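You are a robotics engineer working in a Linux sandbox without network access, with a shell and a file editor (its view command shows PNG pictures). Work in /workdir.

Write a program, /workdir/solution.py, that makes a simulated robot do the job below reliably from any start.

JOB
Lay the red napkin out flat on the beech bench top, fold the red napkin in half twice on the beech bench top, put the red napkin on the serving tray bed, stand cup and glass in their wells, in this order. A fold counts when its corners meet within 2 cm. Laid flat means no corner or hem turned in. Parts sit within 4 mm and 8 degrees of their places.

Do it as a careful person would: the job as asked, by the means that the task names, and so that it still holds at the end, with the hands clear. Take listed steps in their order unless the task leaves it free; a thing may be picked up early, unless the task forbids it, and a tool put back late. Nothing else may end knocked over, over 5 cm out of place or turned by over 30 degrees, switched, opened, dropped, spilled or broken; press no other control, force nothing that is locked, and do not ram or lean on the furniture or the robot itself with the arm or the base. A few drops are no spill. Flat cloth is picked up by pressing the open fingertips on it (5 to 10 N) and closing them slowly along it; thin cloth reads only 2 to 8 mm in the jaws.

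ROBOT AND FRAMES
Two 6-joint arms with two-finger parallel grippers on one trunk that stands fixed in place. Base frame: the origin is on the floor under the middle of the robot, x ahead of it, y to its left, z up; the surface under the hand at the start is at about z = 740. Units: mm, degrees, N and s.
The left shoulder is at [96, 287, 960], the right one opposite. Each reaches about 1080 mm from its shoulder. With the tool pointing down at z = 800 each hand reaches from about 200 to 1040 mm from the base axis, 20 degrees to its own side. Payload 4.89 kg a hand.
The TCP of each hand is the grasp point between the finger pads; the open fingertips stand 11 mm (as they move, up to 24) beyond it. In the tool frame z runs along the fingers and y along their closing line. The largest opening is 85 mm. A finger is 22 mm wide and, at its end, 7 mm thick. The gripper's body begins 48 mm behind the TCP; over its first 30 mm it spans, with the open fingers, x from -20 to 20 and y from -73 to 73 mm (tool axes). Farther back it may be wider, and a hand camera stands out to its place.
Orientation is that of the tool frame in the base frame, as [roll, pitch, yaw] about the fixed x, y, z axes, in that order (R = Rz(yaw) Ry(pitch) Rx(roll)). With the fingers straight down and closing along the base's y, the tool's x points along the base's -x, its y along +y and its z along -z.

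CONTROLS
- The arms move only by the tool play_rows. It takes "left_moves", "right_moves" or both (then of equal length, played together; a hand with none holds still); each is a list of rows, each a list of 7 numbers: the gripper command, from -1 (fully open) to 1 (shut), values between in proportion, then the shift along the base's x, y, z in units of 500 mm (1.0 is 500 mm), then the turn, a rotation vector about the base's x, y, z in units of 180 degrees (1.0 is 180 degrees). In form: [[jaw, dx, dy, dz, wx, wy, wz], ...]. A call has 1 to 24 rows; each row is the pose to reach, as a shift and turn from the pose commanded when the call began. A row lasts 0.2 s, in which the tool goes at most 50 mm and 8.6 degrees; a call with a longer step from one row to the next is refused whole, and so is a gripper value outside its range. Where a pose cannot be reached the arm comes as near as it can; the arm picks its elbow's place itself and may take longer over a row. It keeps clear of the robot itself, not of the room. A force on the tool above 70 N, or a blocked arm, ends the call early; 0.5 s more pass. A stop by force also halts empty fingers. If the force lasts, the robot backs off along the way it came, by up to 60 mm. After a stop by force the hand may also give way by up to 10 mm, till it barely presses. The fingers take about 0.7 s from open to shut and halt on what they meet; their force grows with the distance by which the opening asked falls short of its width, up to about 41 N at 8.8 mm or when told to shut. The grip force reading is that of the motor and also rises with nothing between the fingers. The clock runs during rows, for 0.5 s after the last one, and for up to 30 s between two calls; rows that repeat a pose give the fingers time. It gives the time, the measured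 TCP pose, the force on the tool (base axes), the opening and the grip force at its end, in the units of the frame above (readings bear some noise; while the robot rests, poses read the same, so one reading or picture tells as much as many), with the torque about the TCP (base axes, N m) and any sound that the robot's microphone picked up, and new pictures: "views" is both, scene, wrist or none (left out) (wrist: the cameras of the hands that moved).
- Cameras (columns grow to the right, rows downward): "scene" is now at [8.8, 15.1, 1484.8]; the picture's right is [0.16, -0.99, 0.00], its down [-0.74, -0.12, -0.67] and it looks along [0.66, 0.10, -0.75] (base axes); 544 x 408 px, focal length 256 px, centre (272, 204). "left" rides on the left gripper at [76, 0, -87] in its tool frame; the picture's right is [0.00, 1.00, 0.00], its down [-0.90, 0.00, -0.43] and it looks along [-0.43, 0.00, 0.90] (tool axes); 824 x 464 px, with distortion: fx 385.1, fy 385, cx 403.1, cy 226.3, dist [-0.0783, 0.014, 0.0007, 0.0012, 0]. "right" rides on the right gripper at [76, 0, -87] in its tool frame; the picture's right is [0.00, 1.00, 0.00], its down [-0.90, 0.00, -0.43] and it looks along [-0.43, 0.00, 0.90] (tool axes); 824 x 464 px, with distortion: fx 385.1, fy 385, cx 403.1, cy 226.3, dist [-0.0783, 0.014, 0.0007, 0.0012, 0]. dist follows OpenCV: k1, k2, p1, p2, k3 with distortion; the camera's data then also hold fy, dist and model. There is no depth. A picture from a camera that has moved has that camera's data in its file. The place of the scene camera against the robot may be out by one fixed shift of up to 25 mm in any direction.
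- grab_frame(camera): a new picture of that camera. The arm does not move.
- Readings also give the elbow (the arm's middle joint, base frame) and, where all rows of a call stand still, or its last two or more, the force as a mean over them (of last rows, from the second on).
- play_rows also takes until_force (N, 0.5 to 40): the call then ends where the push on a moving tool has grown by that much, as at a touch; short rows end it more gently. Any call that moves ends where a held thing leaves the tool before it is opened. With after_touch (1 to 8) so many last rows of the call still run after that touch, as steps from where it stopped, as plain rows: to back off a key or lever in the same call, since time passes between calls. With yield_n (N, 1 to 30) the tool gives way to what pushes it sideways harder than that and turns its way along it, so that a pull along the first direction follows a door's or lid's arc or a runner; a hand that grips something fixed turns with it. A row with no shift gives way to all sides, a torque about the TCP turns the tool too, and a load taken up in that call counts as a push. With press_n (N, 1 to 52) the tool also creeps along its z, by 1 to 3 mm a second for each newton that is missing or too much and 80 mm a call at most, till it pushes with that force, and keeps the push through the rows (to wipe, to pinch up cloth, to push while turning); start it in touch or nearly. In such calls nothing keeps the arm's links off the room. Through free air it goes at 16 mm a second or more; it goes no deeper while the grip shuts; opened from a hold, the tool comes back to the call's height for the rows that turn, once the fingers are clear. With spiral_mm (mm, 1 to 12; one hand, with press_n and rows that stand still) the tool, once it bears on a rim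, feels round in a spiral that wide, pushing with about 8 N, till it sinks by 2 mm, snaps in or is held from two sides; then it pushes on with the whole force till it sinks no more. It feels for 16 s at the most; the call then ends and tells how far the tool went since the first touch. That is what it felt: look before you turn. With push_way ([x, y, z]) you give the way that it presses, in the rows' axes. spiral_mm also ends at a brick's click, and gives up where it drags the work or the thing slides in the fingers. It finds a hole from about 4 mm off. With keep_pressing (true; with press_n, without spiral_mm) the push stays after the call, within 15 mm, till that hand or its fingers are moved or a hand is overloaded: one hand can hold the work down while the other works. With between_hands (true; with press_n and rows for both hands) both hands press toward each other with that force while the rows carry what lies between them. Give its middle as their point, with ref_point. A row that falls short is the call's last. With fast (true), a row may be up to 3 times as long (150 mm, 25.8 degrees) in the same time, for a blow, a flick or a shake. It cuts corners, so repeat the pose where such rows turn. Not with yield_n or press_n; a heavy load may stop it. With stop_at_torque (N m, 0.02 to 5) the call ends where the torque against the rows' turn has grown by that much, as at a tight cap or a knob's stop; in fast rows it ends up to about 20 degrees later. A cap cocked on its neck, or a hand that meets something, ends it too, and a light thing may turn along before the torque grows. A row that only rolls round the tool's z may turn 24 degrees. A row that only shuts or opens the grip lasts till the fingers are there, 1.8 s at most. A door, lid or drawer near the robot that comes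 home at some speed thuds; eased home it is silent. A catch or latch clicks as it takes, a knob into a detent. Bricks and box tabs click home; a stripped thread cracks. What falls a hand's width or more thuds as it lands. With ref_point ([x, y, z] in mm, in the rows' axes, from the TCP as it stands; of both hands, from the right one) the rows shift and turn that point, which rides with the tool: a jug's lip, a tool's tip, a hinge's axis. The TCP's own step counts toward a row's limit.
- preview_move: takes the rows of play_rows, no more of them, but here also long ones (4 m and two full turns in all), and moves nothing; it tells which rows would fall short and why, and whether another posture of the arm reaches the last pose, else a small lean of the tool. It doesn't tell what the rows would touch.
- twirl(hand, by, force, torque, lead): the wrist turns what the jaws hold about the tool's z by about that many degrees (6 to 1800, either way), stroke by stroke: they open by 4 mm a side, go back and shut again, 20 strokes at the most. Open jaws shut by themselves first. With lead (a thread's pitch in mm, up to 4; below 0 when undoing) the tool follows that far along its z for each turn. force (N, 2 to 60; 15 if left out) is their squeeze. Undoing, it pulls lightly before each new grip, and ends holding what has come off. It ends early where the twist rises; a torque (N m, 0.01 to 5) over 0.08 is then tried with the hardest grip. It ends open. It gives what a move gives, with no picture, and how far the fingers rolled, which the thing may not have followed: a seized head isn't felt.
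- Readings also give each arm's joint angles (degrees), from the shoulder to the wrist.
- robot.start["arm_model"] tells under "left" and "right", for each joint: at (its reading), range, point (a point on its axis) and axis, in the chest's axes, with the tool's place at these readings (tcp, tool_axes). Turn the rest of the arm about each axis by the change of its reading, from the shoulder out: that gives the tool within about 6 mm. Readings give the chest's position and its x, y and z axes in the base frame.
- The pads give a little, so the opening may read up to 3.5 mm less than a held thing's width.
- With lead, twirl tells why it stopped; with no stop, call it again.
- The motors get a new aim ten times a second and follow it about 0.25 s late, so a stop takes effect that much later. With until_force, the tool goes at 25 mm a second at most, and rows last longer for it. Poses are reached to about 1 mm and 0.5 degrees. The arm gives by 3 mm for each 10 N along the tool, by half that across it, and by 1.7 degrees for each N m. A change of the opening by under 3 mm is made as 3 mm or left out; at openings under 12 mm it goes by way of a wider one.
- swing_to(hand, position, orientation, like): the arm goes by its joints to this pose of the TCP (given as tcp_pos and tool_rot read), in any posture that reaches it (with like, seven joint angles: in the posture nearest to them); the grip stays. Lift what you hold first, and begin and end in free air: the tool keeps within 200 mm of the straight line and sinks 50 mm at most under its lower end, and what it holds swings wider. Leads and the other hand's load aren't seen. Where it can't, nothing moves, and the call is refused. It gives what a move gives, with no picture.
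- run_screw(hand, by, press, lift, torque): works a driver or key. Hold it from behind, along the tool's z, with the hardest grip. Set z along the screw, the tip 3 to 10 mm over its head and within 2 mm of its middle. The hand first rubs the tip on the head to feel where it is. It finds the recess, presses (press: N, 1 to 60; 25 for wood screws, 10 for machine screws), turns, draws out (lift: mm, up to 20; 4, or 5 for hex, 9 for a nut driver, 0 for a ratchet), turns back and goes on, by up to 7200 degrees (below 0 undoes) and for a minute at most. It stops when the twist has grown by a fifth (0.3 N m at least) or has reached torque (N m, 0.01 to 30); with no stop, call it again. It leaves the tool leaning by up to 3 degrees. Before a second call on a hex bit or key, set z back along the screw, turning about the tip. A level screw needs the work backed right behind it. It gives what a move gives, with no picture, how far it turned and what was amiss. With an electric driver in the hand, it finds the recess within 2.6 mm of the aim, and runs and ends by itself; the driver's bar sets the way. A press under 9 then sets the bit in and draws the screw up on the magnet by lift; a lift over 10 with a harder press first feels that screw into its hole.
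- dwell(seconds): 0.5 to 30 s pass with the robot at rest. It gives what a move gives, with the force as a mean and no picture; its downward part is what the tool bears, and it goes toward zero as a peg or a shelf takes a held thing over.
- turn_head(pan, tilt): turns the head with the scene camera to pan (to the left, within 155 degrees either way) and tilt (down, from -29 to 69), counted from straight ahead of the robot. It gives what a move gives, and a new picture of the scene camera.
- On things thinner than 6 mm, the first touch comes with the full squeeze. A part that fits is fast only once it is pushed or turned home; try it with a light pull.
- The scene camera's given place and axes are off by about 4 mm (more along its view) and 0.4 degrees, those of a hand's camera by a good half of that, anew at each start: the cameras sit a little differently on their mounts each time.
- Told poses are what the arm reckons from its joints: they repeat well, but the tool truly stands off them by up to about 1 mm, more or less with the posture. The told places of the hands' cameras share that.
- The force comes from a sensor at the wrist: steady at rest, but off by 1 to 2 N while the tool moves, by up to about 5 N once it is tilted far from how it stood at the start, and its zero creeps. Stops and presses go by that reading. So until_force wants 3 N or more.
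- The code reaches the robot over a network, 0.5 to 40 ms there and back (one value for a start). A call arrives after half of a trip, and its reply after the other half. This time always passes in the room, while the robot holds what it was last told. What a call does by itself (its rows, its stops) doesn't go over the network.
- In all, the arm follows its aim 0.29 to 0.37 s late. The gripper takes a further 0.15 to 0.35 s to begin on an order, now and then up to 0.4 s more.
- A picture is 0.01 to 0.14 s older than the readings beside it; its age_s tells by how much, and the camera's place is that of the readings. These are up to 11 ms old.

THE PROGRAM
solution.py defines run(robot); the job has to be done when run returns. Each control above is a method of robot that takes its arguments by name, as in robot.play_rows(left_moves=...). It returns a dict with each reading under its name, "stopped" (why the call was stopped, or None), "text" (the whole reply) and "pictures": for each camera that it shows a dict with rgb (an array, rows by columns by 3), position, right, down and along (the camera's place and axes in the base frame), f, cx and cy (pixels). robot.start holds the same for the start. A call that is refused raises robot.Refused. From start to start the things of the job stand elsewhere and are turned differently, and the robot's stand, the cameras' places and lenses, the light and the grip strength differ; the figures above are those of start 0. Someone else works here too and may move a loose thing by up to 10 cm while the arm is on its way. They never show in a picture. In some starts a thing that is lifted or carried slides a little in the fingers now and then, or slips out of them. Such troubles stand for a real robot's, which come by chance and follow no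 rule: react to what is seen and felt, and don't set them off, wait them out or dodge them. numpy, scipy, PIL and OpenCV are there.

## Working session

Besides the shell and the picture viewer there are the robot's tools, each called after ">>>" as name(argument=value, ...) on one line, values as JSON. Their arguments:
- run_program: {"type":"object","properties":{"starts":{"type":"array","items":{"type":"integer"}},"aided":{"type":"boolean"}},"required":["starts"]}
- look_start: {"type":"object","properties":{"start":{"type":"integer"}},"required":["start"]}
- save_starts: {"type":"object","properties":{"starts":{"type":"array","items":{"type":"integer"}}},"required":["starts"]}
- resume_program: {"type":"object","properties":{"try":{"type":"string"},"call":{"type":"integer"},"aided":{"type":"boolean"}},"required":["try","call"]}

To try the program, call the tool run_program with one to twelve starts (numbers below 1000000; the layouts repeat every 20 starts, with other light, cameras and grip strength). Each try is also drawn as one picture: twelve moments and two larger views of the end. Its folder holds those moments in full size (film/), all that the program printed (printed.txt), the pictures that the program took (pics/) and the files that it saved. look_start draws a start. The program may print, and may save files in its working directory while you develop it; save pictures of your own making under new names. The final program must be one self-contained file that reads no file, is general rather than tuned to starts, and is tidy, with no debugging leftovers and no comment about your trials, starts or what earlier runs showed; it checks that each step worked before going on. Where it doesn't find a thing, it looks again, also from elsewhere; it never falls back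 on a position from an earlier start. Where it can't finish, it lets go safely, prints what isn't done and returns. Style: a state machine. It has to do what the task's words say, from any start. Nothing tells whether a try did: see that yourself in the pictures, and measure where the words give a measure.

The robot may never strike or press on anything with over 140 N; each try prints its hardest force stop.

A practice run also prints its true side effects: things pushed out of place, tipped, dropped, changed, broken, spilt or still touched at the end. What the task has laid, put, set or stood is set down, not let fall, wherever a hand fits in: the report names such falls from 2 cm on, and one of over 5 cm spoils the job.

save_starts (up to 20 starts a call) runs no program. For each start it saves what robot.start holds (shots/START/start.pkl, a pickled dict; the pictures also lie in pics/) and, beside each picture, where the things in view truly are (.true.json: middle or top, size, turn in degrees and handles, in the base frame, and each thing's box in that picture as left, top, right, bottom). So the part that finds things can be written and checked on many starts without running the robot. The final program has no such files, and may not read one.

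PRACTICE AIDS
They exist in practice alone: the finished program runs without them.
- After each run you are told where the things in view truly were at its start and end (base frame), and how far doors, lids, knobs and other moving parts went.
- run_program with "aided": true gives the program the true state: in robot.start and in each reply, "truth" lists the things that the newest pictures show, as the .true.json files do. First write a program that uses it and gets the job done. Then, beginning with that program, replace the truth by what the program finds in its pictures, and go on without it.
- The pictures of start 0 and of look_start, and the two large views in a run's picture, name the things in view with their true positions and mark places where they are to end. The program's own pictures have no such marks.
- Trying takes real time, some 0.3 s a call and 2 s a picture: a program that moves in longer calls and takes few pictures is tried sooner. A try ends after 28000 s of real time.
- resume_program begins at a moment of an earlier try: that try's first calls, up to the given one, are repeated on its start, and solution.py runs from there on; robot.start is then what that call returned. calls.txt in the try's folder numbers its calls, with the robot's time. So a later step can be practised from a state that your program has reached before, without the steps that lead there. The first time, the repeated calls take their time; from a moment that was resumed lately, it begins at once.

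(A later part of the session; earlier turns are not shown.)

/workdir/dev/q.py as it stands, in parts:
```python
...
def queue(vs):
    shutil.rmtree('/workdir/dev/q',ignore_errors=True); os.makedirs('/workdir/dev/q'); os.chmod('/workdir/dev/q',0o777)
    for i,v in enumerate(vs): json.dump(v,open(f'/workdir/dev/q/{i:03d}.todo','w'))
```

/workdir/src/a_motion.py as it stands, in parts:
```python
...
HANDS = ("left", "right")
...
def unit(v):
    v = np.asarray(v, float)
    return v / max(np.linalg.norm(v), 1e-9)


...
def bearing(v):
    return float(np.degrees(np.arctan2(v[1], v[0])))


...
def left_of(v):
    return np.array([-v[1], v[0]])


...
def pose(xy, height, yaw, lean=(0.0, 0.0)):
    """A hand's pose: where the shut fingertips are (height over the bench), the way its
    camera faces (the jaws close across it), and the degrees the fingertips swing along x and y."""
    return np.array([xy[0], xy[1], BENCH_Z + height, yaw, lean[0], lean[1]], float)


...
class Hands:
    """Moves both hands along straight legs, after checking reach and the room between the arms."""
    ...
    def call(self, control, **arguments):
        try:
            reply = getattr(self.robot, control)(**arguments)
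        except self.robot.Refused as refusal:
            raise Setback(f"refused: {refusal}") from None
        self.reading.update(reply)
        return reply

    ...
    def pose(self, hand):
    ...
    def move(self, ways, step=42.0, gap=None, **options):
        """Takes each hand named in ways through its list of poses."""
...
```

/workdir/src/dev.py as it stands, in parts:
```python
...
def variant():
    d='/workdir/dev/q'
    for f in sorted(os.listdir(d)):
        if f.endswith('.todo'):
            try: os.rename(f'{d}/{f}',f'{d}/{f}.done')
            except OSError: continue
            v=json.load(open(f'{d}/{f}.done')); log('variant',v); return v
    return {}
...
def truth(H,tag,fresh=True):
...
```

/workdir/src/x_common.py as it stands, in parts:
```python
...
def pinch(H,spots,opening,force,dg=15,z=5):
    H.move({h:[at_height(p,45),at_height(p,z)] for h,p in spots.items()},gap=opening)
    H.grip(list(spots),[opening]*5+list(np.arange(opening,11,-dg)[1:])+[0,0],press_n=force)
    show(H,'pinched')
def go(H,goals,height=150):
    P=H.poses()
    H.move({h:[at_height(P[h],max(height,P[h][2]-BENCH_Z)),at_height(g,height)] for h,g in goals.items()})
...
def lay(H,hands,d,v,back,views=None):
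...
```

View /workdir/dev/m.png

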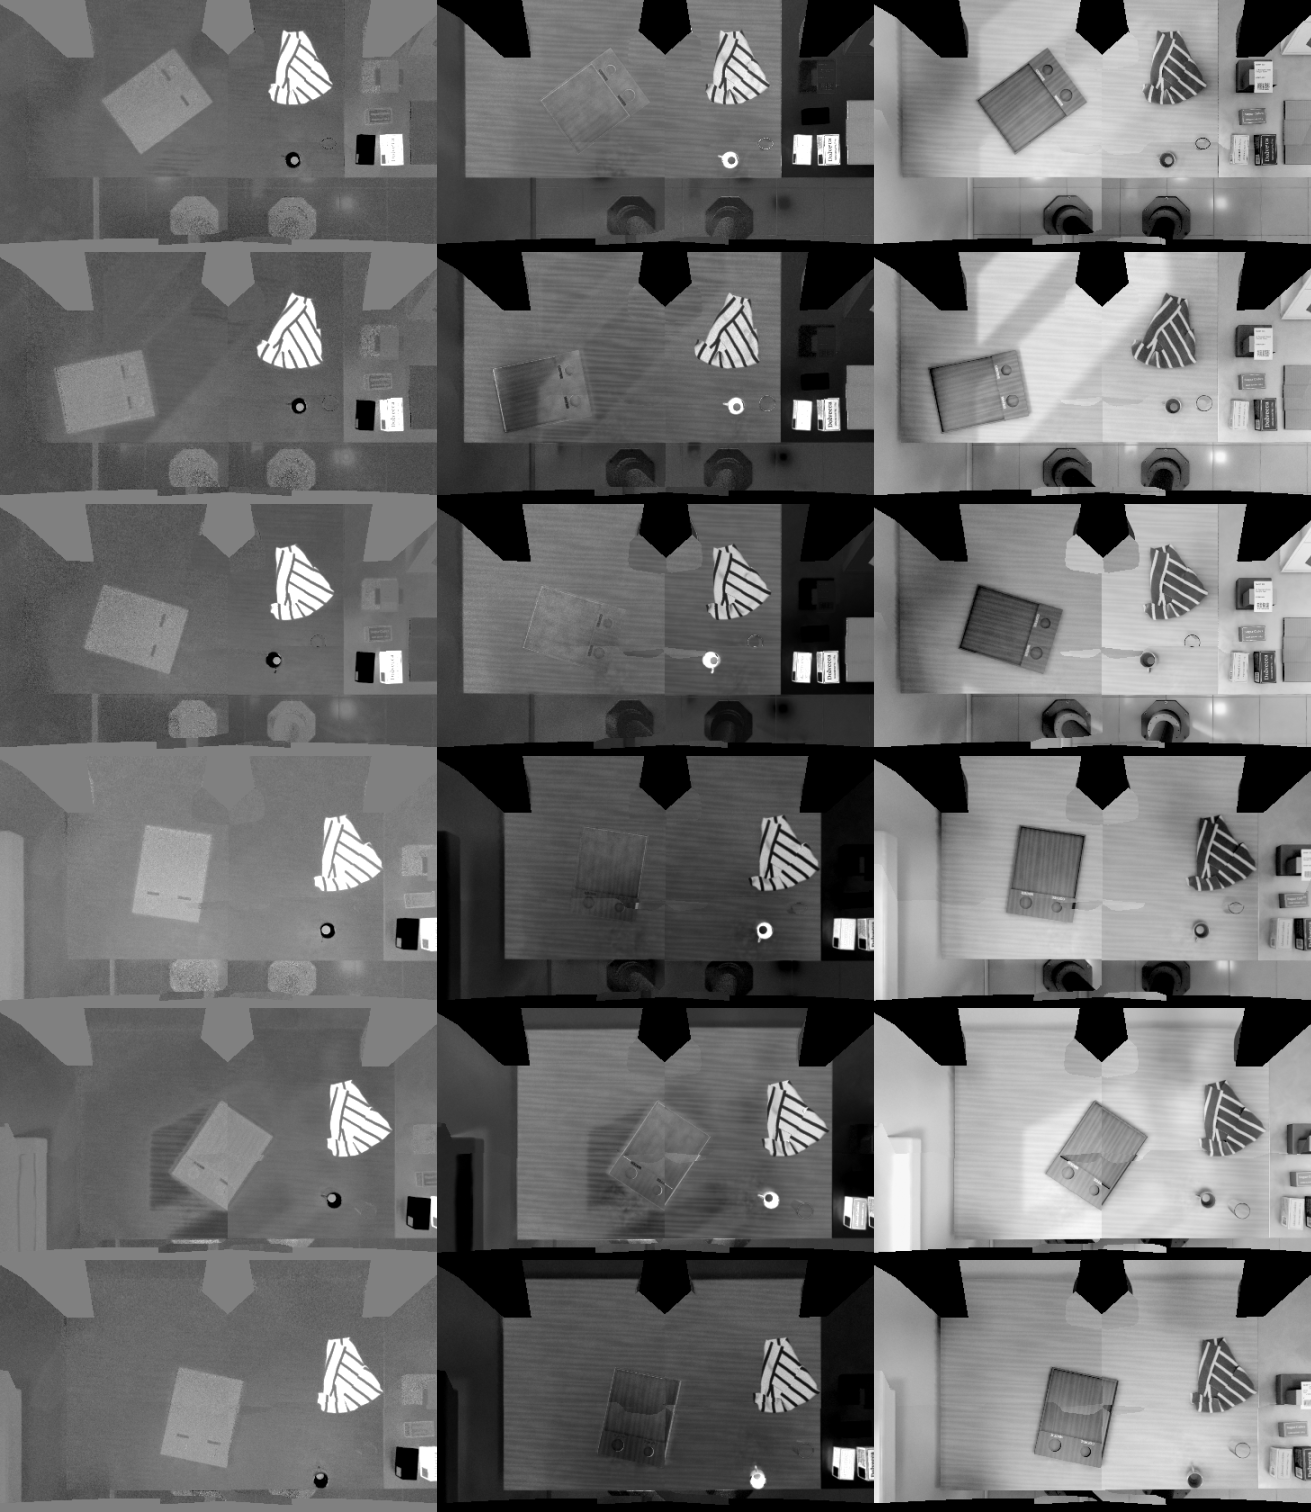

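```bash
cd /workdir; ls; ls src dev; wc -l src/*; cat src/a_motion.py
```

```text
dev
pics
runs
shots
solution.py
src
start0
dev:
e1.py
e10.py
e11.py
e2.py
e3.py
e4.py
e5.py
e6.py
e7.py
e8.py
e9.py
geo.py
lib0.py
m.png
m1.png
m2.png
mont.py
nap.png
pm.py
q
q.py
scene0.png
scene1.png
vt.py

src:
a_motion.py
b_vision.py
dev.py
x_common.py
x_f1.py
x_p1.py
x_p2.py
x_s1.py
  251 src/a_motion.py
  106 src/b_vision.py
   28 src/dev.py
   25 src/x_common.py
   17 src/x_f1.py
   15 src/x_p1.py
   15 src/x_p2.py
   21 src/x_s1.py
  478 total
import itertools

import cv2
import numpy as np
from scipy import ndimage, optimize
from scipy.spatial.distance import cdist
from scipy.spatial.transform import Rotation

HANDS = ("left", "right")
SIDE = {"left": 1, "right": -1}
BENCH_Z = 740.0
TIP = 24.0          # from the TCP to the ends of the shut fingers
OPEN = 85.0
UP = np.array([0.0, 0.0, 1.0])


class Setback(Exception):
    """A step did not work; the state machine looks again and decides anew."""


# ------------------------------------------------------------------ geometry

def unit(v):
    v = np.asarray(v, float)
    return v / max(np.linalg.norm(v), 1e-9)


def norm(v):
    return float(np.linalg.norm(v))


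def bearing(v):
    return float(np.degrees(np.arctan2(v[1], v[0])))


def heading(degrees):
    return np.array([np.cos(np.radians(degrees)), np.sin(np.radians(degrees))])


def left_of(v):
    return np.array([-v[1], v[0]])


def wrap(degrees, period=360.0):
    return (degrees + period / 2) % period - period / 2


def other(hand):
    return HANDS[hand == "left"]


def pose(xy, height, yaw, lean=(0.0, 0.0)):
    """A hand's pose: where the shut fingertips are (height over the bench), the way its
    camera faces (the jaws close across it), and the degrees the fingertips swing along x and y."""
    return np.array([xy[0], xy[1], BENCH_Z + height, yaw, lean[0], lean[1]], float)


def shifted(p, xy=(0.0, 0.0), up=0.0):
    return p + [xy[0], xy[1], up, 0, 0, 0]


def at_height(p, height):
    return shifted(p, up=BENCH_Z + height - p[2])


def tool_axes(p):
    c, s = heading(p[3])
    upright = np.array([[-c, -s, 0.0], [-s, c, 0.0], [0.0, 0.0, -1.0]])
    return cv2.Rodrigues(np.radians([p[5], -p[4], 0.0]))[0] @ upright


# ------------------------------------------------------------------ the arms' shape

class Arm:
    """Where the links of one arm stand for a pose of its hand."""
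    UPPER, FORE, OFFSET, WRIST, TOOL = 425.0, 392.0, 134.0, 100.0, 242.0

    def __init__(self, hand, p):
        self.side, self.p, self.axes = SIDE[hand], p, tool_axes(p)
        self.base = self.base_of(hand)
        z = self.axes[:, 2]
        self.wrist = p[:3] - (TIP + self.TOOL) * z
        out = (self.wrist - self.base)[:2]
        self.azimuth = bearing(out) + self.side * np.degrees(
            np.arcsin(min(1.0, self.OFFSET / norm(out))))
        c, s = heading(self.azimuth)
        self.ahead, self.across = np.array([c, s, 0.0]), np.array([-s, c, 0.0])
        self.knuckle = unit([-z[2] * c, -z[2] * s, z[0] * c + z[1] * s])
        end = self.wrist - self.WRIST * self.knuckle - self.base
        self.span = np.array([end @ self.ahead, end[2]])
        roll = bearing([-self.axes[:, 0] @ self.knuckle, self.axes[:, 1] @ -self.knuckle])
        self.roll = p[3] - self.azimuth + wrap(roll - p[3] + self.azimuth)

    @staticmethod
    def base_of(hand):
        return np.array([60.0, 420.0 * SIDE[hand], 960.0])

    def spare_reach(self):
        return min(self.UPPER + self.FORE - 8 - norm(self.span), self.span[0] - 190)

    def is_possible(self):
        return self.spare_reach() >= 0 and abs(self.roll) <= 171

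    def spheres(self):
        """Centres and radii of balls that together cover the forearm, wrist, gripper and camera."""
        x, y, z = self.axes.T
        d = min(norm(self.span), self.UPPER + self.FORE)
        rise = bearing(self.span) + np.degrees(np.arccos(np.clip(
            (d * d + self.UPPER ** 2 - self.FORE ** 2) / (2 * d * self.UPPER), -1, 1)))
        c, s = heading(rise)
        elbow = self.base + self.UPPER * (c * self.ahead + s * UP)
        inward = -self.side * self.across
        end = self.base + self.span[0] * self.ahead + self.span[1] * UP
        joint, tip = end + self.OFFSET * inward, self.p[:3]
        rods = [(elbow, elbow + 150 * inward, 60, 4), (elbow, end, 46, 10),
                (end - 25 * inward, joint, 44, 5), (joint - 25 * self.knuckle, self.wrist, 44, 4),
                (self.wrist - 25 * z, tip - 115 * z, 44, 6),
                (tip - 80 * z - 52 * y, tip - 80 * z + 52 * y, 24, 4),
                (tip - 40 * z - 35 * y, tip - 40 * z + 35 * y, 18, 3),
                (tip - 125 * z + 80 * x - 20 * y, tip - 125 * z + 80 * x + 20 * y, 32, 2)]
        centres = [a + (b - a) * np.linspace(0, 1, n)[:, None] for a, b, _, n in rods]
        return np.vstack(centres), np.concatenate([[r] * n for _, _, r, n in rods])


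def clearance(left, right):
    (a, ra), (b, rb) = Arm("left", left).spheres(), Arm("right", right).spheres()
    return float((cdist(a, b) - ra[:, None] - rb).min())


def within_reach(hand, p, most=40.0):
    """The pose itself, or with the fingers swung outward as far as the arm needs to get there."""
    outward = np.r_[0, 0, 0, 0, unit(p[:2] - Arm.base_of(hand)[:2])]
    for swing in np.arange(0.0, most + 1, 4.0):
        if Arm(hand, p + swing * outward).spare_reach() >= 6:
            return p + swing * outward
    return p


def nearest_yaw(hand, p, period=360.0, prefer=None):
    """The same grip, turned by whole periods so that the wrist stays within its range."""
    middle = Arm(hand, p).azimuth
    yaws = [y for y in p[3] + period * np.arange(-8, 9) if abs(y - middle) <= 162]
    prefer = middle if prefer is None else prefer
    q = p.copy()
    q[3] = min(yaws, key=lambda y: abs(y - prefer)) if yaws else middle + wrap(p[3] - middle)
    return q


# ------------------------------------------------------------------ moving

class Hands:
    """Moves both hands along straight legs, after checking reach and the room between the arms."""
    ROOM = 15.0

    def __init__(self, robot):
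        self.robot, self.reading = robot, dict(robot.start)
        self.jaw = {h: min(self.gap(h), OPEN) if self.gap(h) > 12 else 0.0 for h in HANDS}

    def call(self, control, **arguments):
        try:
            reply = getattr(self.robot, control)(**arguments)
        except self.robot.Refused as refusal:
            raise Setback(f"refused: {refusal}") from None
        self.reading.update(reply)
        return reply

    def gap(self, hand):
        return self.reading[hand + "_finger_gap"]

    def force(self, hand):
        return np.array(self.reading[hand + "_force"], float)

    def pose(self, hand):
        axes = Rotation.from_euler("xyz", self.reading[hand + "_tool_rot"], degrees=True).as_matrix()
        z = axes[:, 2]
        lean = unit(z[:2]) * np.degrees(np.arccos(np.clip(-z[2], -1, 1)))
        upright = cv2.Rodrigues(np.radians([-lean[1], lean[0], 0.0]))[0] @ axes
        p = np.r_[self.reading[hand + "_tcp_pos"] + TIP * z, bearing(-upright[:, 0]), lean]
        arm = Arm(hand, p)
        p[3] += wrap(arm.roll) - arm.roll
        return p

    def poses(self):
        return {h: self.pose(h) for h in HANDS}

    def picture(self, camera):
        return Picture(self.call("grab_frame", camera=camera)["pictures"][camera])

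    @staticmethod
    def rows(start, ways, step):
        """For each hand the poses, row by row, that lead from start through its waypoints."""
        rows, last = {h: [] for h in ways}, dict(start)
        for goals in zip(*ways.values()):
            changes = {h: goal - last[h] for h, goal in zip(ways, goals)}
            count = int(np.ceil(max(max((norm(c[:3]) + 0.42 * norm(c[4:])) / step,
                                        (abs(c[3]) + norm(c[4:])) / 7.5, 1) for c in changes.values())))
            for h, change in changes.items():
                rows[h] += [last[h] + change * k / count for k in range(1, count + 1)]
                last[h] = rows[h][-1]
        return rows

    @classmethod
    def is_free(cls, start, ways, step=45.0):
        rows = cls.rows(start, ways, step)
        least = min(cls.ROOM, clearance(start["left"], start["right"]) - 1)
        for poses in zip(*rows.values()):
            now = {**start, **dict(zip(rows, poses))}
            if not all(Arm(h, now[h]).is_possible() for h in rows):
                return False
            if clearance(now["left"], now["right"]) < least:
                return False
        return True

    def play(self, rows, gaps, **options):
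        """Plays rows of poses and openings; tells whether a touch ended them."""
        total = len(next(iter(rows.values())))
        for first in range(0, total, 24):
            moves = {}
            for h in rows:
                now = self.pose(h)
                axes = tool_axes(now)
                moves[h + "_moves"] = []
                for p, gap in zip(rows[h][first:first + 24], gaps[h][first:first + 24]):
                    goal = tool_axes(p)
                    shift = (p[:3] - TIP * goal[:, 2]) - (now[:3] - TIP * axes[:, 2])
                    turn = Rotation.from_matrix(goal @ axes.T).as_rotvec()
                    moves[h + "_moves"].append([1 - 2 * gap / OPEN, *shift / 500, *turn / np.pi])
                    self.jaw[h] = gap
            reply = self.call("play_rows", **moves, **options)
            if reply["stopped"] and "until_force" in options:
                return True
            if reply["stopped"]:
                raise Setback(f"stopped: {reply['stopped']}")
            if any(norm(self.pose(h)[:2] - rows[h][:first + 24][-1][:2]) > 15 for h in rows):
                raise Setback("a hand fell short of its aim")
        return False

    def move(self, ways, step=42.0, gap=None, **options):
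        """Takes each hand named in ways through its list of poses."""
        start = self.poses()
        if not self.is_free(start, ways):
            log('NOT FREE', start, ways)  #dev
            raise Setback("the way is out of reach or too near the other arm")
        rows = self.rows(start, ways, step)
        gaps = {h: [self.jaw[h] if gap is None else gap] * len(rows[h]) for h in rows}
        return self.play(rows, gaps, **options)

    def grip(self, hands, openings, **options):
        """Runs the jaws through these openings where the hands stand."""
        return self.play({h: [self.pose(h)] * len(openings) for h in hands},
                         {h: list(openings) for h in hands}, **options)
```

```bash
cd /workdir; cat src/b_vision.py; cat src/dev.py; cat src/x_common.py; cat src/x_f1.py; cat src/x_s1.py; cat dev/vt.py; cat dev/q.py; cat dev/pm.py
```

```text
# ------------------------------------------------------------------ pictures and maps

class Grid:
    """A level raster over the bench; rows run along x and columns along y."""

    def __init__(self, low, high, cell):
        self.low, self.cell = np.asarray(low, float), cell
        self.shape = tuple(np.ceil((np.asarray(high) - self.low) / cell).astype(int))

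    @classmethod
    def around(cls, xy, half, cell):
        return cls(np.asarray(xy[:2]) - half, np.asarray(xy[:2]) + half, cell)

    def xy(self, index):
        return self.low + np.asarray(index, float) * self.cell

    def points(self):
        return self.xy(np.moveaxis(np.indices(self.shape), 0, -1))

    def sample(self, image, xy, outside=0.0):
        index = np.moveaxis((np.asarray(xy) - self.low) / self.cell, -1, 0)
        return ndimage.map_coordinates(image, index.reshape(2, -1), np.float32, order=1,
                                       cval=outside).reshape(index.shape[1:])

    def blur(self, image, mm):
        return cv2.GaussianBlur(image.astype(np.float32), (0, 0), mm / self.cell)

    def morph(self, mask, operation, mm):
        size = 2 * max(1, round(mm / self.cell)) + 1
        disc = cv2.getStructuringElement(cv2.MORPH_ELLIPSE, (size, size))
        return cv2.morphologyEx(mask.astype(np.uint8), operation, disc) > 0

    def depth(self, mask):
        """How far each cell of the mask lies from its border."""
        return cv2.distanceTransform(np.pad(mask, 1).astype(np.uint8), cv2.DIST_L2, 5)[1:-1, 1:-1] * self.cell

    def outline(self, mask):
        contours = cv2.findContours(mask.astype(np.uint8), cv2.RETR_EXTERNAL, cv2.CHAIN_APPROX_NONE)[0]
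        return self.xy(max(contours, key=cv2.contourArea)[:, 0, ::-1])

    def area(self, mask):
        return float(mask.sum() * self.cell ** 2)


class Picture:
    """A hand camera's picture, with the parts that show the robot itself marked as hidden."""

    def __init__(self, data):
        self.rgb = np.asarray(data["rgb"], np.float32)
        self.origin = np.array(data["position"], float)
        self.axes = np.array([data["right"], data["down"], data["along"]], float)
        self.focus = np.array([data["f"], data.get("fy", data["f"])])
        self.centre = np.array([data["cx"], data["cy"]], float)
        self.lens = data.get("dist", [0.0] * 5)
        self.clear = np.ones(self.rgb.shape[:2], np.uint8)

    def project(self, points):
        seen = (points - self.origin) @ self.axes.T
        x, y = np.moveaxis(np.clip(seen[..., :2] / np.maximum(seen[..., 2:], 1.0), -1.6, 1.6), -1, 0)
        k1, k2, p1, p2, k3 = self.lens
        r2 = x * x + y * y
        gain = 1 + r2 * (k1 + r2 * (k2 + r2 * k3))
        bent = np.stack([x * gain + 2 * p1 * x * y + p2 * (r2 + 2 * x * x),
                         y * gain + p1 * (r2 + 2 * y * y) + 2 * p2 * x * y], -1)
        return bent * self.focus + self.centre

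    def hide_fingers(self, gap):
        height, width = self.clear.shape
        inner, top = 1.75 * gap - 14, 258 + 0.2 * gap
        for side in (-1, 1):
            shape = [(inner, top), (inner + 65, top), (inner + 140, top + 75), (inner + 340, height),
                     (inner, height)]
            cv2.fillPoly(self.clear, [np.int32([(self.centre[0] + side * u, v) for u, v in shape])], 0)

    def hide_arm(self, arm):
        for centre, radius in zip(*arm.spheres()):
            distance = (centre - self.origin) @ self.axes[2]
            if distance > 0.6 * norm(centre - self.origin):
                size = self.focus[0] * (radius + 12) * norm(centre - self.origin) / distance ** 2
                cv2.circle(self.clear, tuple(self.project(centre).astype(int).tolist()), int(size), 0, -1)

    def on_plane(self, xy, height):
        """The colours at these points of a level plane, and a weight that is 0 where they are unseen."""
        points = np.dstack([xy, np.full(xy.shape[:2], BENCH_Z + height)])
        pixels = self.project(points).astype(np.float32)
        colours = cv2.remap(self.rgb, pixels, None, cv2.INTER_LINEAR, borderMode=cv2.BORDER_REPLICATE)
        room = cv2.distanceTransform(np.pad(self.clear, 1), cv2.DIST_L2, 3)[1:-1, 1:-1]
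        room = np.clip(cv2.remap(room, pixels, None, cv2.INTER_LINEAR) - 2, 0, 30) / 30
        return colours, room * (300 / np.linalg.norm(points - self.origin, axis=-1)) ** 3


class Map:
    """Pictures laid onto one level plane, with their colours given against that of the bench."""

    def __init__(self, pictures, grid, height=1.0):
        self.grid = grid
        points, best = grid.points(), np.zeros(grid.shape, np.float32)
        self.logs = np.zeros((*grid.shape, 3), np.float32)
        for picture in pictures:
            colours, weight = picture.on_plane(points, height)
            better = weight > best
            self.logs[better] = np.log(colours[better] + 6) - picture.wood()
            best = np.maximum(best, weight)
        self.seen = best > 0
import os, json, time
def log(*a):
    with open('log.txt','a') as f, np.printoptions(precision=1,suppress=True,linewidth=200): print(*a,file=f)
def variant():
    d='/workdir/dev/q'
    for f in sorted(os.listdir(d)):
        if f.endswith('.todo'):
            try: os.rename(f'{d}/{f}',f'{d}/{f}.done')
            except OSError: continue
            v=json.load(open(f'{d}/{f}.done')); log('variant',v); return v
    return {}
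def thing(H,name='red napkin'):
    tr=H.reading.get('truth')
    if tr is None: return None
    if isinstance(tr,dict): tr=tr['things']
    for t in tr:
        if t['name']==name: return t
def show(H,tag):
    L=H.reading
    log(tag,'t',L['time_s'],*[f"| {h[0]} {H.pose(h).round(1).tolist()} F{L[h+'_force']} gap {L[h+'_finger_gap']} ff {L[h+'_finger_force']}" for h in HANDS])
def truth(H,tag,fresh=True):
    if 'truth' not in H.reading: return
    if fresh: H.call('grab_frame',camera='scene')
    n=thing(H)
    if not n: log('T',tag,None); return
    oc=np.array(n['own_corners']); D=cdist(oc,oc)
    log('T',tag,'t',H.reading['time_s'],oc.astype(int).tolist(),'open',n['lies_open'],'top',n['top_z'],'pairs',np.sort(D[np.triu_indices(4,1)])[[0,1,5]].round(1))
    return oc
class Picture:
    def __init__(s,d): s.d=d
def pinch(H,spots,opening,force,dg=15,z=5):
    H.move({h:[at_height(p,45),at_height(p,z)] for h,p in spots.items()},gap=opening)
    H.grip(list(spots),[opening]*5+list(np.arange(opening,11,-dg)[1:])+[0,0],press_n=force)
    show(H,'pinched')
def go(H,goals,height=150):
    P=H.poses()
    H.move({h:[at_height(P[h],max(height,P[h][2]-BENCH_Z)),at_height(g,height)] for h,g in goals.items()})
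def spots_of(a,b,inset):
    u=unit(a-b); return a-u*inset,b+u*inset,u
def lay(H,hands,d,v,back,views=None):
    P={h:H.pose(h) for h in hands}; hang=v.get('hang',205); run=v.get('run',200); tilt=v.get('tilt',30)
    H.move({h:[shifted(at_height(P[h],hang*.6),-d*back*.3),shifted(at_height(P[h],hang),-d*back)] for h in hands},step=30)
    truth(H,'hang')
    if v.get('dwell'): H.call('dwell',seconds=v['dwell']); truth(H,'dwelt')
    for ax in v.get('shake',[]):
        Q={h:H.pose(h) for h in hands}; w={'z':np.r_[0,0,1.0,0,0,0],'d':np.r_[d,0,0,0,0],'r':np.r_[left_of(d),0,0,0,0]}[ax[0]]*ax[1]
        rows={h:[Q[h]+w*k for k in ax[2]] for h in hands}
        H.play(rows,{h:[0]*len(ax[2]) for h in hands},fast=True); truth(H,'shaken '+ax[0])
    H.move({h:[shifted(at_height(P[h],z),d*(s-back))+np.r_[0,0,0,0,-d*a*tilt] for s,z,a in ((15,170,0),(run-30,28,1),(run,v.get('end',10),1))] for h in hands},step=v.get('step',25))
    truth(H,'held')
    H.move({h:[shifted(H.pose(h),up=6)] for h in hands},gap=v.get('rel',30))
    H.move({h:[H.pose(h)-np.r_[tool_axes(H.pose(h))[:,2]*90,0,0,0]] for h in hands},views='wrist')
    return truth(H,'off')
def run(robot):
    v=variant(); H=Hands(robot); oc=truth(H,'start')[:,:2]
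    far,near,u=spots_of((oc[1]+oc[2])/2,(oc[0]+oc[3])/2,14); d=left_of(u)*v['d1']
    far=far+d*v['bias1']; near=near+d*v['bias1']
    sp={'left':pose(far,0,bearing(u)),'right':pose(near,0,bearing(u))}
    H.move({'right':[pose(near-[0,100],250,0)]}); go(H,sp)
    pinch(H,sp,50,9)
    oc=lay(H,HANDS,d,v,110)[:,:2]
    A=(oc[1]+oc[2])/2; B=(oc[0]+oc[3])/2; M=(A+B)/2; u=unit(A-B); d=left_of(u)*v['d1']
    a,b=M+d*172,M
    if a[1]<b[1]: a,b=b,a
    a,b,w=spots_of(a,b,v.get('in2',16)); e=u*v['d2']; a=a+e*v['bias2']; b=b+e*v['bias2']
    sp={'left':pose(a,0,bearing(-w)),'right':pose(b,0,bearing(w))}
    H.move({'left':[pose(a+[0,150],150,-45)],'right':[pose(b-[0,150],150,45)]}); go(H,sp)
    pinch(H,sp,v['gap2'],10)
    oc=lay(H,HANDS,e,v,110)[:,:2]
    H.move({'left':[pose([550,450],250,0)],'right':[pose(oc.mean(0)+e*87,230,0,(-20,0))]},gap=85,views='wrist')
def looking(xy,height,yaw,back=25.0):
    p=pose(xy,height,yaw,-back*heading(yaw))
    p[:3]-=tool_axes(p)@np.array([76,0,-87-TIP])
    return p
def run(robot):
    H=Hands(robot); th={}
    def note():
        tr=H.reading['truth']
        for t in (tr['things'] if isinstance(tr,dict) else tr): th[t['name']]=t
    note()
    H.move({'left':[looking((530,450),480,0)],'right':[looking((530,-170),480,0)]*1},gap=85); H.picture('left'); note(); H.picture('right'); note()
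    H.move({'left':[looking((630,450),480,0,0)],'right':[looking((630,-170),480,0,0)]}); H.picture('left'); note(); H.picture('right'); note()
    c=np.array(th['orange demitasse cup']['centre'][:2]); g=np.array(th['small water glass']['centre'][:2])
    t=np.array(th['serving tray']['centre'][:2]); b=np.array(th['serving tray bed']['top'][:2]); w=t+unit(t-b)*120
    try:
        H.move({'left':[nearest_yaw('left',looking(t+[45,0],340,0))],'right':[looking(c+[15,0],250,0)]}); H.picture('left'); H.picture('right')
    except Setback as e: log(e)
    try:
        H.move({'left':[looking(w+[15,0],240,0)],'right':[looking(g+[15,0],270,0)]}); H.picture('left'); H.picture('right')
    except Setback as e: log(e)
    json.dump(th,open('truth.json','w'))
import sys,glob,json,os,pickle
for f in ('a_motion.py','dev.py','b_vision.py'): exec(open('/workdir/src/'+f).read())
log=lambda *a: None
from mont import mont
def loadpic(png,gap=85):
    d=json.load(open(png[:-4]+'.json')); d['rgb']=cv2.imread(png)[...,::-1].copy(); p=Picture(d); p.hide_fingers(gap); return p
def pics(run,cam='*'):
    return sorted(f for f in glob.glob(run+'/pics/*_'+cam+'.png') if 'scene' not in f)
import os,json,shutil
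def queue(vs):
    shutil.rmtree('/workdir/dev/q',ignore_errors=True); os.makedirs('/workdir/dev/q'); os.chmod('/workdir/dev/q',0o777)
    for i,v in enumerate(vs): json.dump(v,open(f'/workdir/dev/q/{i:03d}.todo','w'))
import sys,glob,os
from mont import mont
# usage: pm.py rundir pattern cols scale [from] [to]
d=sys.argv[1]; d=d if os.path.isdir(d) else glob.glob('/workdir/runs/'+d+'*')[0]
fs=sorted(glob.glob(d+'/'+sys.argv[2]))
a=int(sys.argv[5]) if len(sys.argv)>5 else 0; b=int(sys.argv[6]) if len(sys.argv)>6 else None
fs=fs[a:b]
mont(fs,sys.argv[7] if len(sys.argv)>7 else '/workdir/dev/m.png',int(sys.argv[3]),float(sys.argv[4]),[os.path.basename(f)[:-4] for f in fs])
print(len(fs))
```

```bash
cd /workdir; ls runs; ls runs/021_start1001 runs/021_start1001/pics; cat runs/021_start1001/truth.json | python3 -m json.tool | tr -d ' \n' | head -c 4000; echo; cd dev; cat mont.py; python3 pm.py ../runs/021_start1001 'pics/*.png' 3 0.6
```

```text
002_start0
003_start7
003_start9
004_start2
004_start22
004_start27
004_start29
004_start7
004_start9
005_start9
006_start9
007_start9
008_start9
009_start9
010_start9
011_start9
012_start109
012_start129
012_start149
012_start169
012_start189
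012_start209
012_start229
012_start29
012_start49
012_start69
012_start89
012_start9
013_start9
014_start9
015_start9
016_start9
017_start9
018_start9
019_start9
020_start9
021_start1000
021_start1001
021_start1002
021_start1003
021_start1004
021_start1005
021_start1006
021_start1007
021_start1008
021_start1010
021_start1011
021_start1012
runs/021_start1001:
calls.txt
film
film.png
pics
printed.txt
solution.py
truth.json

runs/021_start1001/pics:
000_left.json
000_left.png
000_right.json
000_right.png
000_scene.json
000_scene.png
002_left.json
002_left.png
003_right.json
003_right.png
005_left.json
005_left.png
006_right.json
006_right.png
009_left.json
009_left.png
010_right.json
010_right.png
012_left.json
012_left.png
013_right.json
013_right.png
{"rednapkin":{"name":"rednapkin","centre":[682.0,-238.0,748.0],"corners":[[573.0,-145.0,753.0],[636.0,-360.0,768.0],[847.0,-247.0,745.0],[842.0,-175.0,744.0]],"top_z":779.0,"own_corners":[[634.0,-107.0,741.0],[734.0,-292.0,759.0],[696.0,-193.0,753.0],[810.0,-241.0,749.0]],"lies_open":0.36},"beechbenchtop":{"name":"beechbenchtop","top":[680.0,200.0,740.0],"size":[1190.0,790.0],"yaw":90.0},"servingtraybed":{"name":"servingtraybed","top":[554.0,264.0,746.0],"size":[234.0,230.0],"yaw":27.0},"servingtray":{"name":"servingtray","centre":[535.0,301.0,747.0],"size":[250.0,330.0,14.0],"yaw":27.0,"tilt":0,"foot_top_z":[740.0,754.0]},"orangedemitassecup":{"name":"orangedemitassecup","centre":[423.0,-233.0,767.0],"size":[76.0,56.0,55.0],"yaw":20.0,"tilt":0,"foot_top_z":[740.0,795.0]},"smallwaterglass":{"name":"smallwaterglass","centre":[412.0,-319.0,778.0],"size":[52.0,52.0,76.0],"yaw":-101.0,"tilt":0,"foot_top_z":[740.0,816.0]},"shippinglabel":{"name":"shippinglabel","centre":[625.0,-525.0,815.0],"size":[58.0,100.0,0.0],"yaw":-90.0,"tilt":0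,"foot_top_z":[814.0,816.0]},"labelfeeder":{"name":"labelfeeder","centre":[655.0,-525.0,777.0],"size":[120.0,110.0,75.0],"yaw":-90.0,"tilt":0,"foot_top_z":[740.0,815.0]},"sugarcubebox":{"name":"sugarcubebox","centre":[508.0,-520.0,755.0],"size":[85.0,55.0,30.0],"yaw":-87.0,"tilt":0,"foot_top_z":[740.0,770.0]},"almondcookiebox":{"name":"almondcookiebox","centre":[385.0,-470.0,759.0],"size":[110.0,52.0,38.0],"yaw":-3.0,"tilt":0,"foot_top_z":[740.0,778.0]}}
import cv2, numpy as np, sys
def mont(files,out,cols,scale=1.0,labels=None):
    ims=[]
    for i,f in enumerate(files):
        im=cv2.imread(f) if isinstance(f,str) else f.copy()
        if scale!=1: im=cv2.resize(im,None,fx=scale,fy=scale,interpolation=cv2.INTER_AREA if scale<1 else cv2.INTER_CUBIC)
        if labels: cv2.putText(im,str(labels[i]),(5,18),0,0.6,(0,255,0),2)
        ims.append(im)
    h=max(i.shape[0] for i in ims); w=max(i.shape[1] for i in ims)
    rows=(len(ims)+cols-1)//cols
    M=np.zeros((rows*h,cols*w,3),np.uint8)
    for i,im in enumerate(ims):
        M[i//cols*h:i//cols*h+im.shape[0],i%cols*w:i%cols*w+im.shape[1]]=im
    cv2.imwrite(out,M)
11
```

View /workdir/dev/m.png

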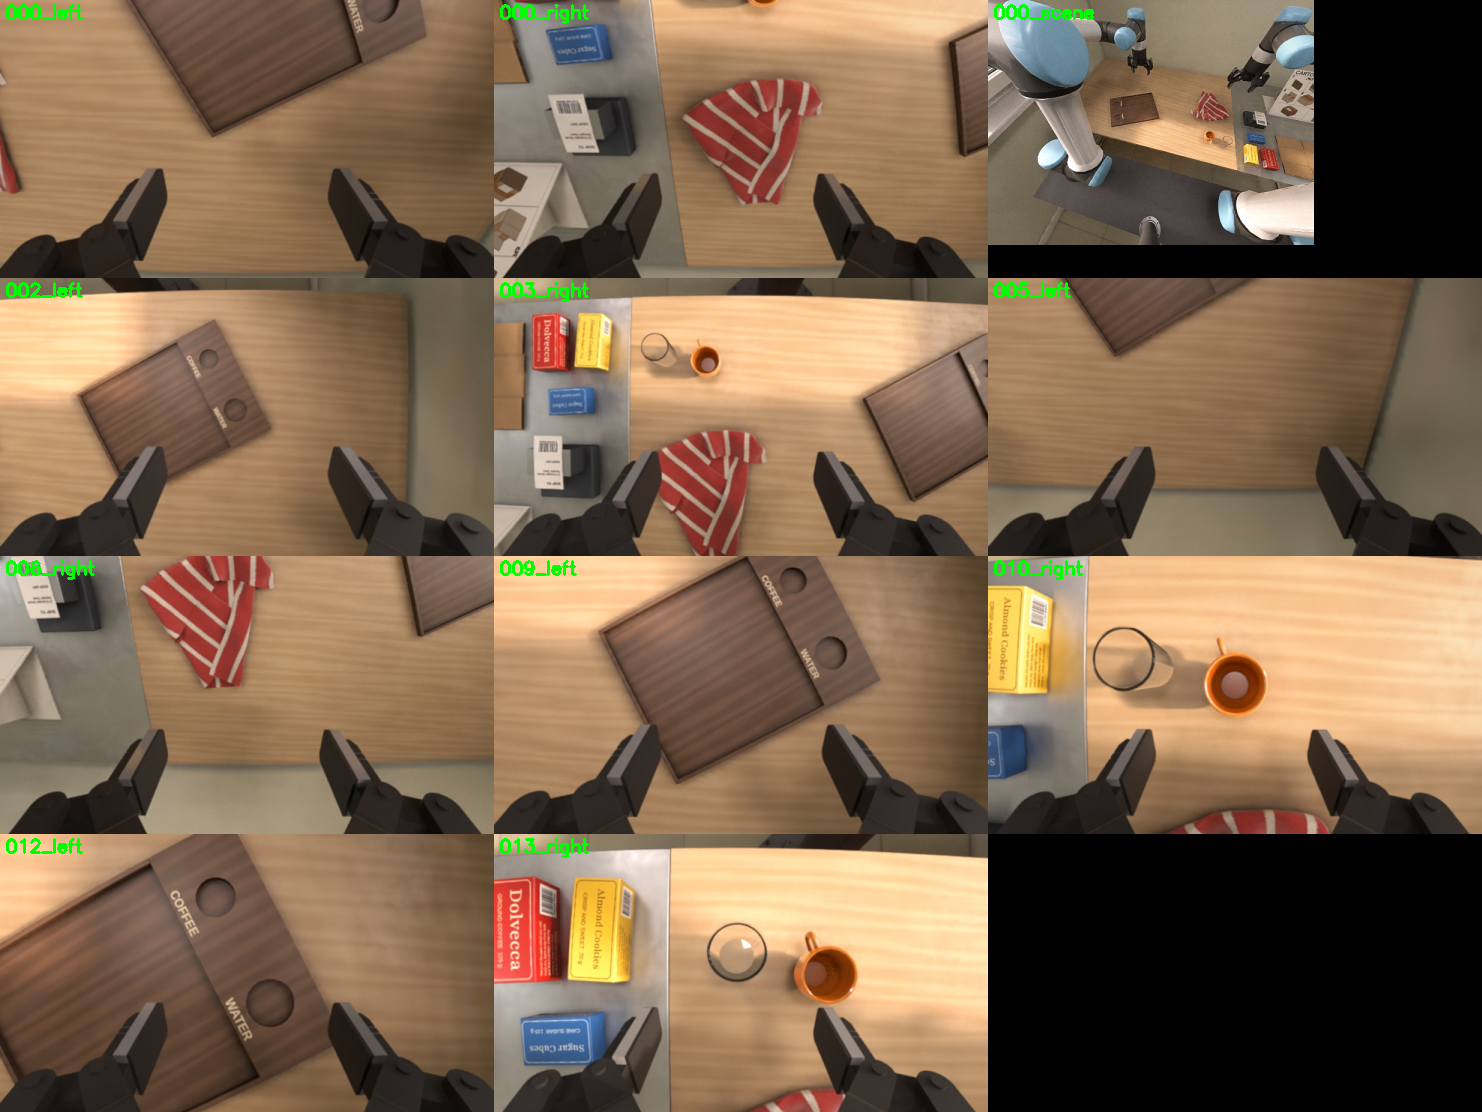

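```bash
cd /workdir/src; tail -5 ../runs/017_start9/calls.txt | cut -c1-200; sed -n 40,46p ../runs/017_start9/calls.txt | cut -c1-200; cat ../runs/017_start9/log.txt | cut -c1-250 | tail -12; ls ../runs/020_start9; cat ../runs/020_start9/log.txt | cut -c1-300
```

```text
50 134.6 s grab_frame
51 136.1 s play_rows
52 137.3 s play_rows
53 137.4 s grab_frame
54 141.8 s play_rows
40 115.0 s play_rows
41 116.3 s play_rows
42 116.3 s grab_frame
43 119.0 s play_rows
44 121.4 s play_rows
45 122.9 s play_rows
46 128.8 s play_rows
variant {'d1': 1, 'bias1': 0, 'd2': -1, 'bias2': 0, 'gap2': 60, 'tilt': 25}
T start t 86.2 [[473, 258, 741], [814, 275, 741], [844, -71, 741], [507, -95, 741]] open 0.96 top 755.0 pairs [337.9 341.4 495.9]
pinched t 106.0 | l [816.1, 100.7, 740.8, 3.6, -0.0, 0.1] F[-2.0, -0.9, 10.4] gap 1.9 ff 11.5 | r [504.6, 82.9, 742.0, 3.5, 0.3, 0.5] F[1.3, 1.3, 8.3] gap 1.9 ff 14.1
T hang t 109.3 [[485, -29, 781], [835, -1, 777], [842, 5, 783], [501, -23, 777]] open 0.1 top 954.0 pairs [ 11.   17.5 358.6]
T held t 113.5 [[481, 13, 741], [836, 31, 748], [847, 34, 742], [496, 10, 747]] open 0.51 top 764.0 pairs [ 12.9  16.4 366.6]
T off t 116.3 [[481, 13, 741], [836, 31, 748], [847, 34, 742], [496, 10, 747]] open 0.52 top 759.0 pairs [ 12.9  16.4 366.6]
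pinched t 128.8 | l [656.7, 177.3, 741.8, -86.8, 0.6, -0.2] F[-0.1, -0.9, 10.2] gap 8.0 ff 18.6 | r [664.6, 38.3, 742.7, 93.3, -0.0, 0.2] F[-1.6, 1.2, 10.1] gap 10.4 ff 37.6
T hang t 131.2 [[725, 104, 741], [780, 119, 741], [781, 31, 781], [789, 22, 791]] open 0.09 top 953.0 pairs [ 15.7  57.  115.4]
T held t 134.5 [[713, 96, 741], [773, 135, 753], [726, 21, 742], [686, 21, 750]] open 0.3 top 769.0 pairs [ 40.8  72.6 143.4]
T off t 137.3 [[713, 96, 741], [773, 135, 753], [726, 21, 743], [688, 20, 749]] open 0.31 top 767.0 pairs [ 38.5  72.6 143.1]
calls.txt
film
film.png
log.txt
pics
printed.txt
solution.py
variant {'d1': 1, 'bias1': 0, 'd2': -1, 'bias2': 0, 'gap2': 44, 'in2': 24, 'tilt': 25, 'dwell': 6, 'shake': [['z', 70, [1, 0, 1, 0, 1, 0, 0, 0]], ['r', 20, [1, -1, 1, -1, 0.5, -0.5, 0, 0, 0]]]}
T start t 86.2 [[473, 258, 741], [814, 275, 741], [844, -71, 741], [507, -95, 741]] open 0.96 top 755.0 pairs [337.9 341.4 495.9]
pinched t 101.1 | l [816.8, 101.3, 740.8, 3.7, 0.3, -0.3] F[0.4, -0.1, 8.2] gap 2.4 ff 12.1 | r [504.1, 83.1, 742.0, 3.5, 0.4, 0.2] F[0.4, 1.8, 8.6] gap 2.4 ff 8.2
T hang t 103.6 [[495, -53, 781], [841, 11, 790], [848, 19, 805], [511, -45, 776]] open 0.12 top 957.0 pairs [ 18.4  18.6 361.1]
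T dwelt t 110.1 [[493, -43, 780], [839, 18, 792], [847, 26, 806], [510, -36, 775]] open 0.12 top 958.0 pairs [ 18.   19.1 361.6]
T shaken z t 111.1 [[487, -50, 852], [830, 20, 841], [839, 27, 856], [502, -40, 848]] open 0.12 top 1024.0 pairs [ 18.5  18.8 360.3]
```

```bash
cd /workdir/src; cat > x_f2.py <<'EOF'
def run(robot):
    v=variant(); H=Hands(robot); oc=truth(H,'start')[:,:2]
    A=(oc[1]+oc[2])/2; B=(oc[0]+oc[3])/2; M=(A+B)/2; u=unit(A-B); d=left_of(u)
    M=M+u*v.get('off',0)
    a,b=M+d*(176-v['ina']),M+d*v['inb']; w=d; e=u*v['d2']
    sp={'left':pose(a,0,bearing(-w),-w*v.get('apart',0)),'right':pose(b,0,bearing(w),w*v.get('apart',0))}
    H.move({'left':[pose(a+[0,150],150,-45)],'right':[pose(b-[0,150],150,45)]}); go(H,sp)
    pinch(H,sp,v['gap2'],v.get('force',10),dg=v.get('dg',15))
    H.call('grab_frame',camera='left'); H.call('grab_frame',camera='right')
    oc=lay(H,HANDS,e,v,110)[:,:2]
    H.move({'left':[pose([550,450],250,0)],'right':[pose(oc.mean(0)+e*87,230,0,(-20,0))]},gap=85,views='wrist')
EOF
cat a_motion.py dev.py x_common.py x_f2.py > ../solution.py; cd ../dev; python3 -c "
from q import queue
queue([dict(ina=18,inb=26,d2=-1,gap2=44,tilt=25),dict(ina=18,inb=26,d2=-1,gap2=56,tilt=25),dict(ina=18,inb=26,d2=-1,gap2=76,tilt=25),dict(ina=18,inb=26,d2=-1,gap2=36,tilt=25)])"
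```

```text
(no output)
```

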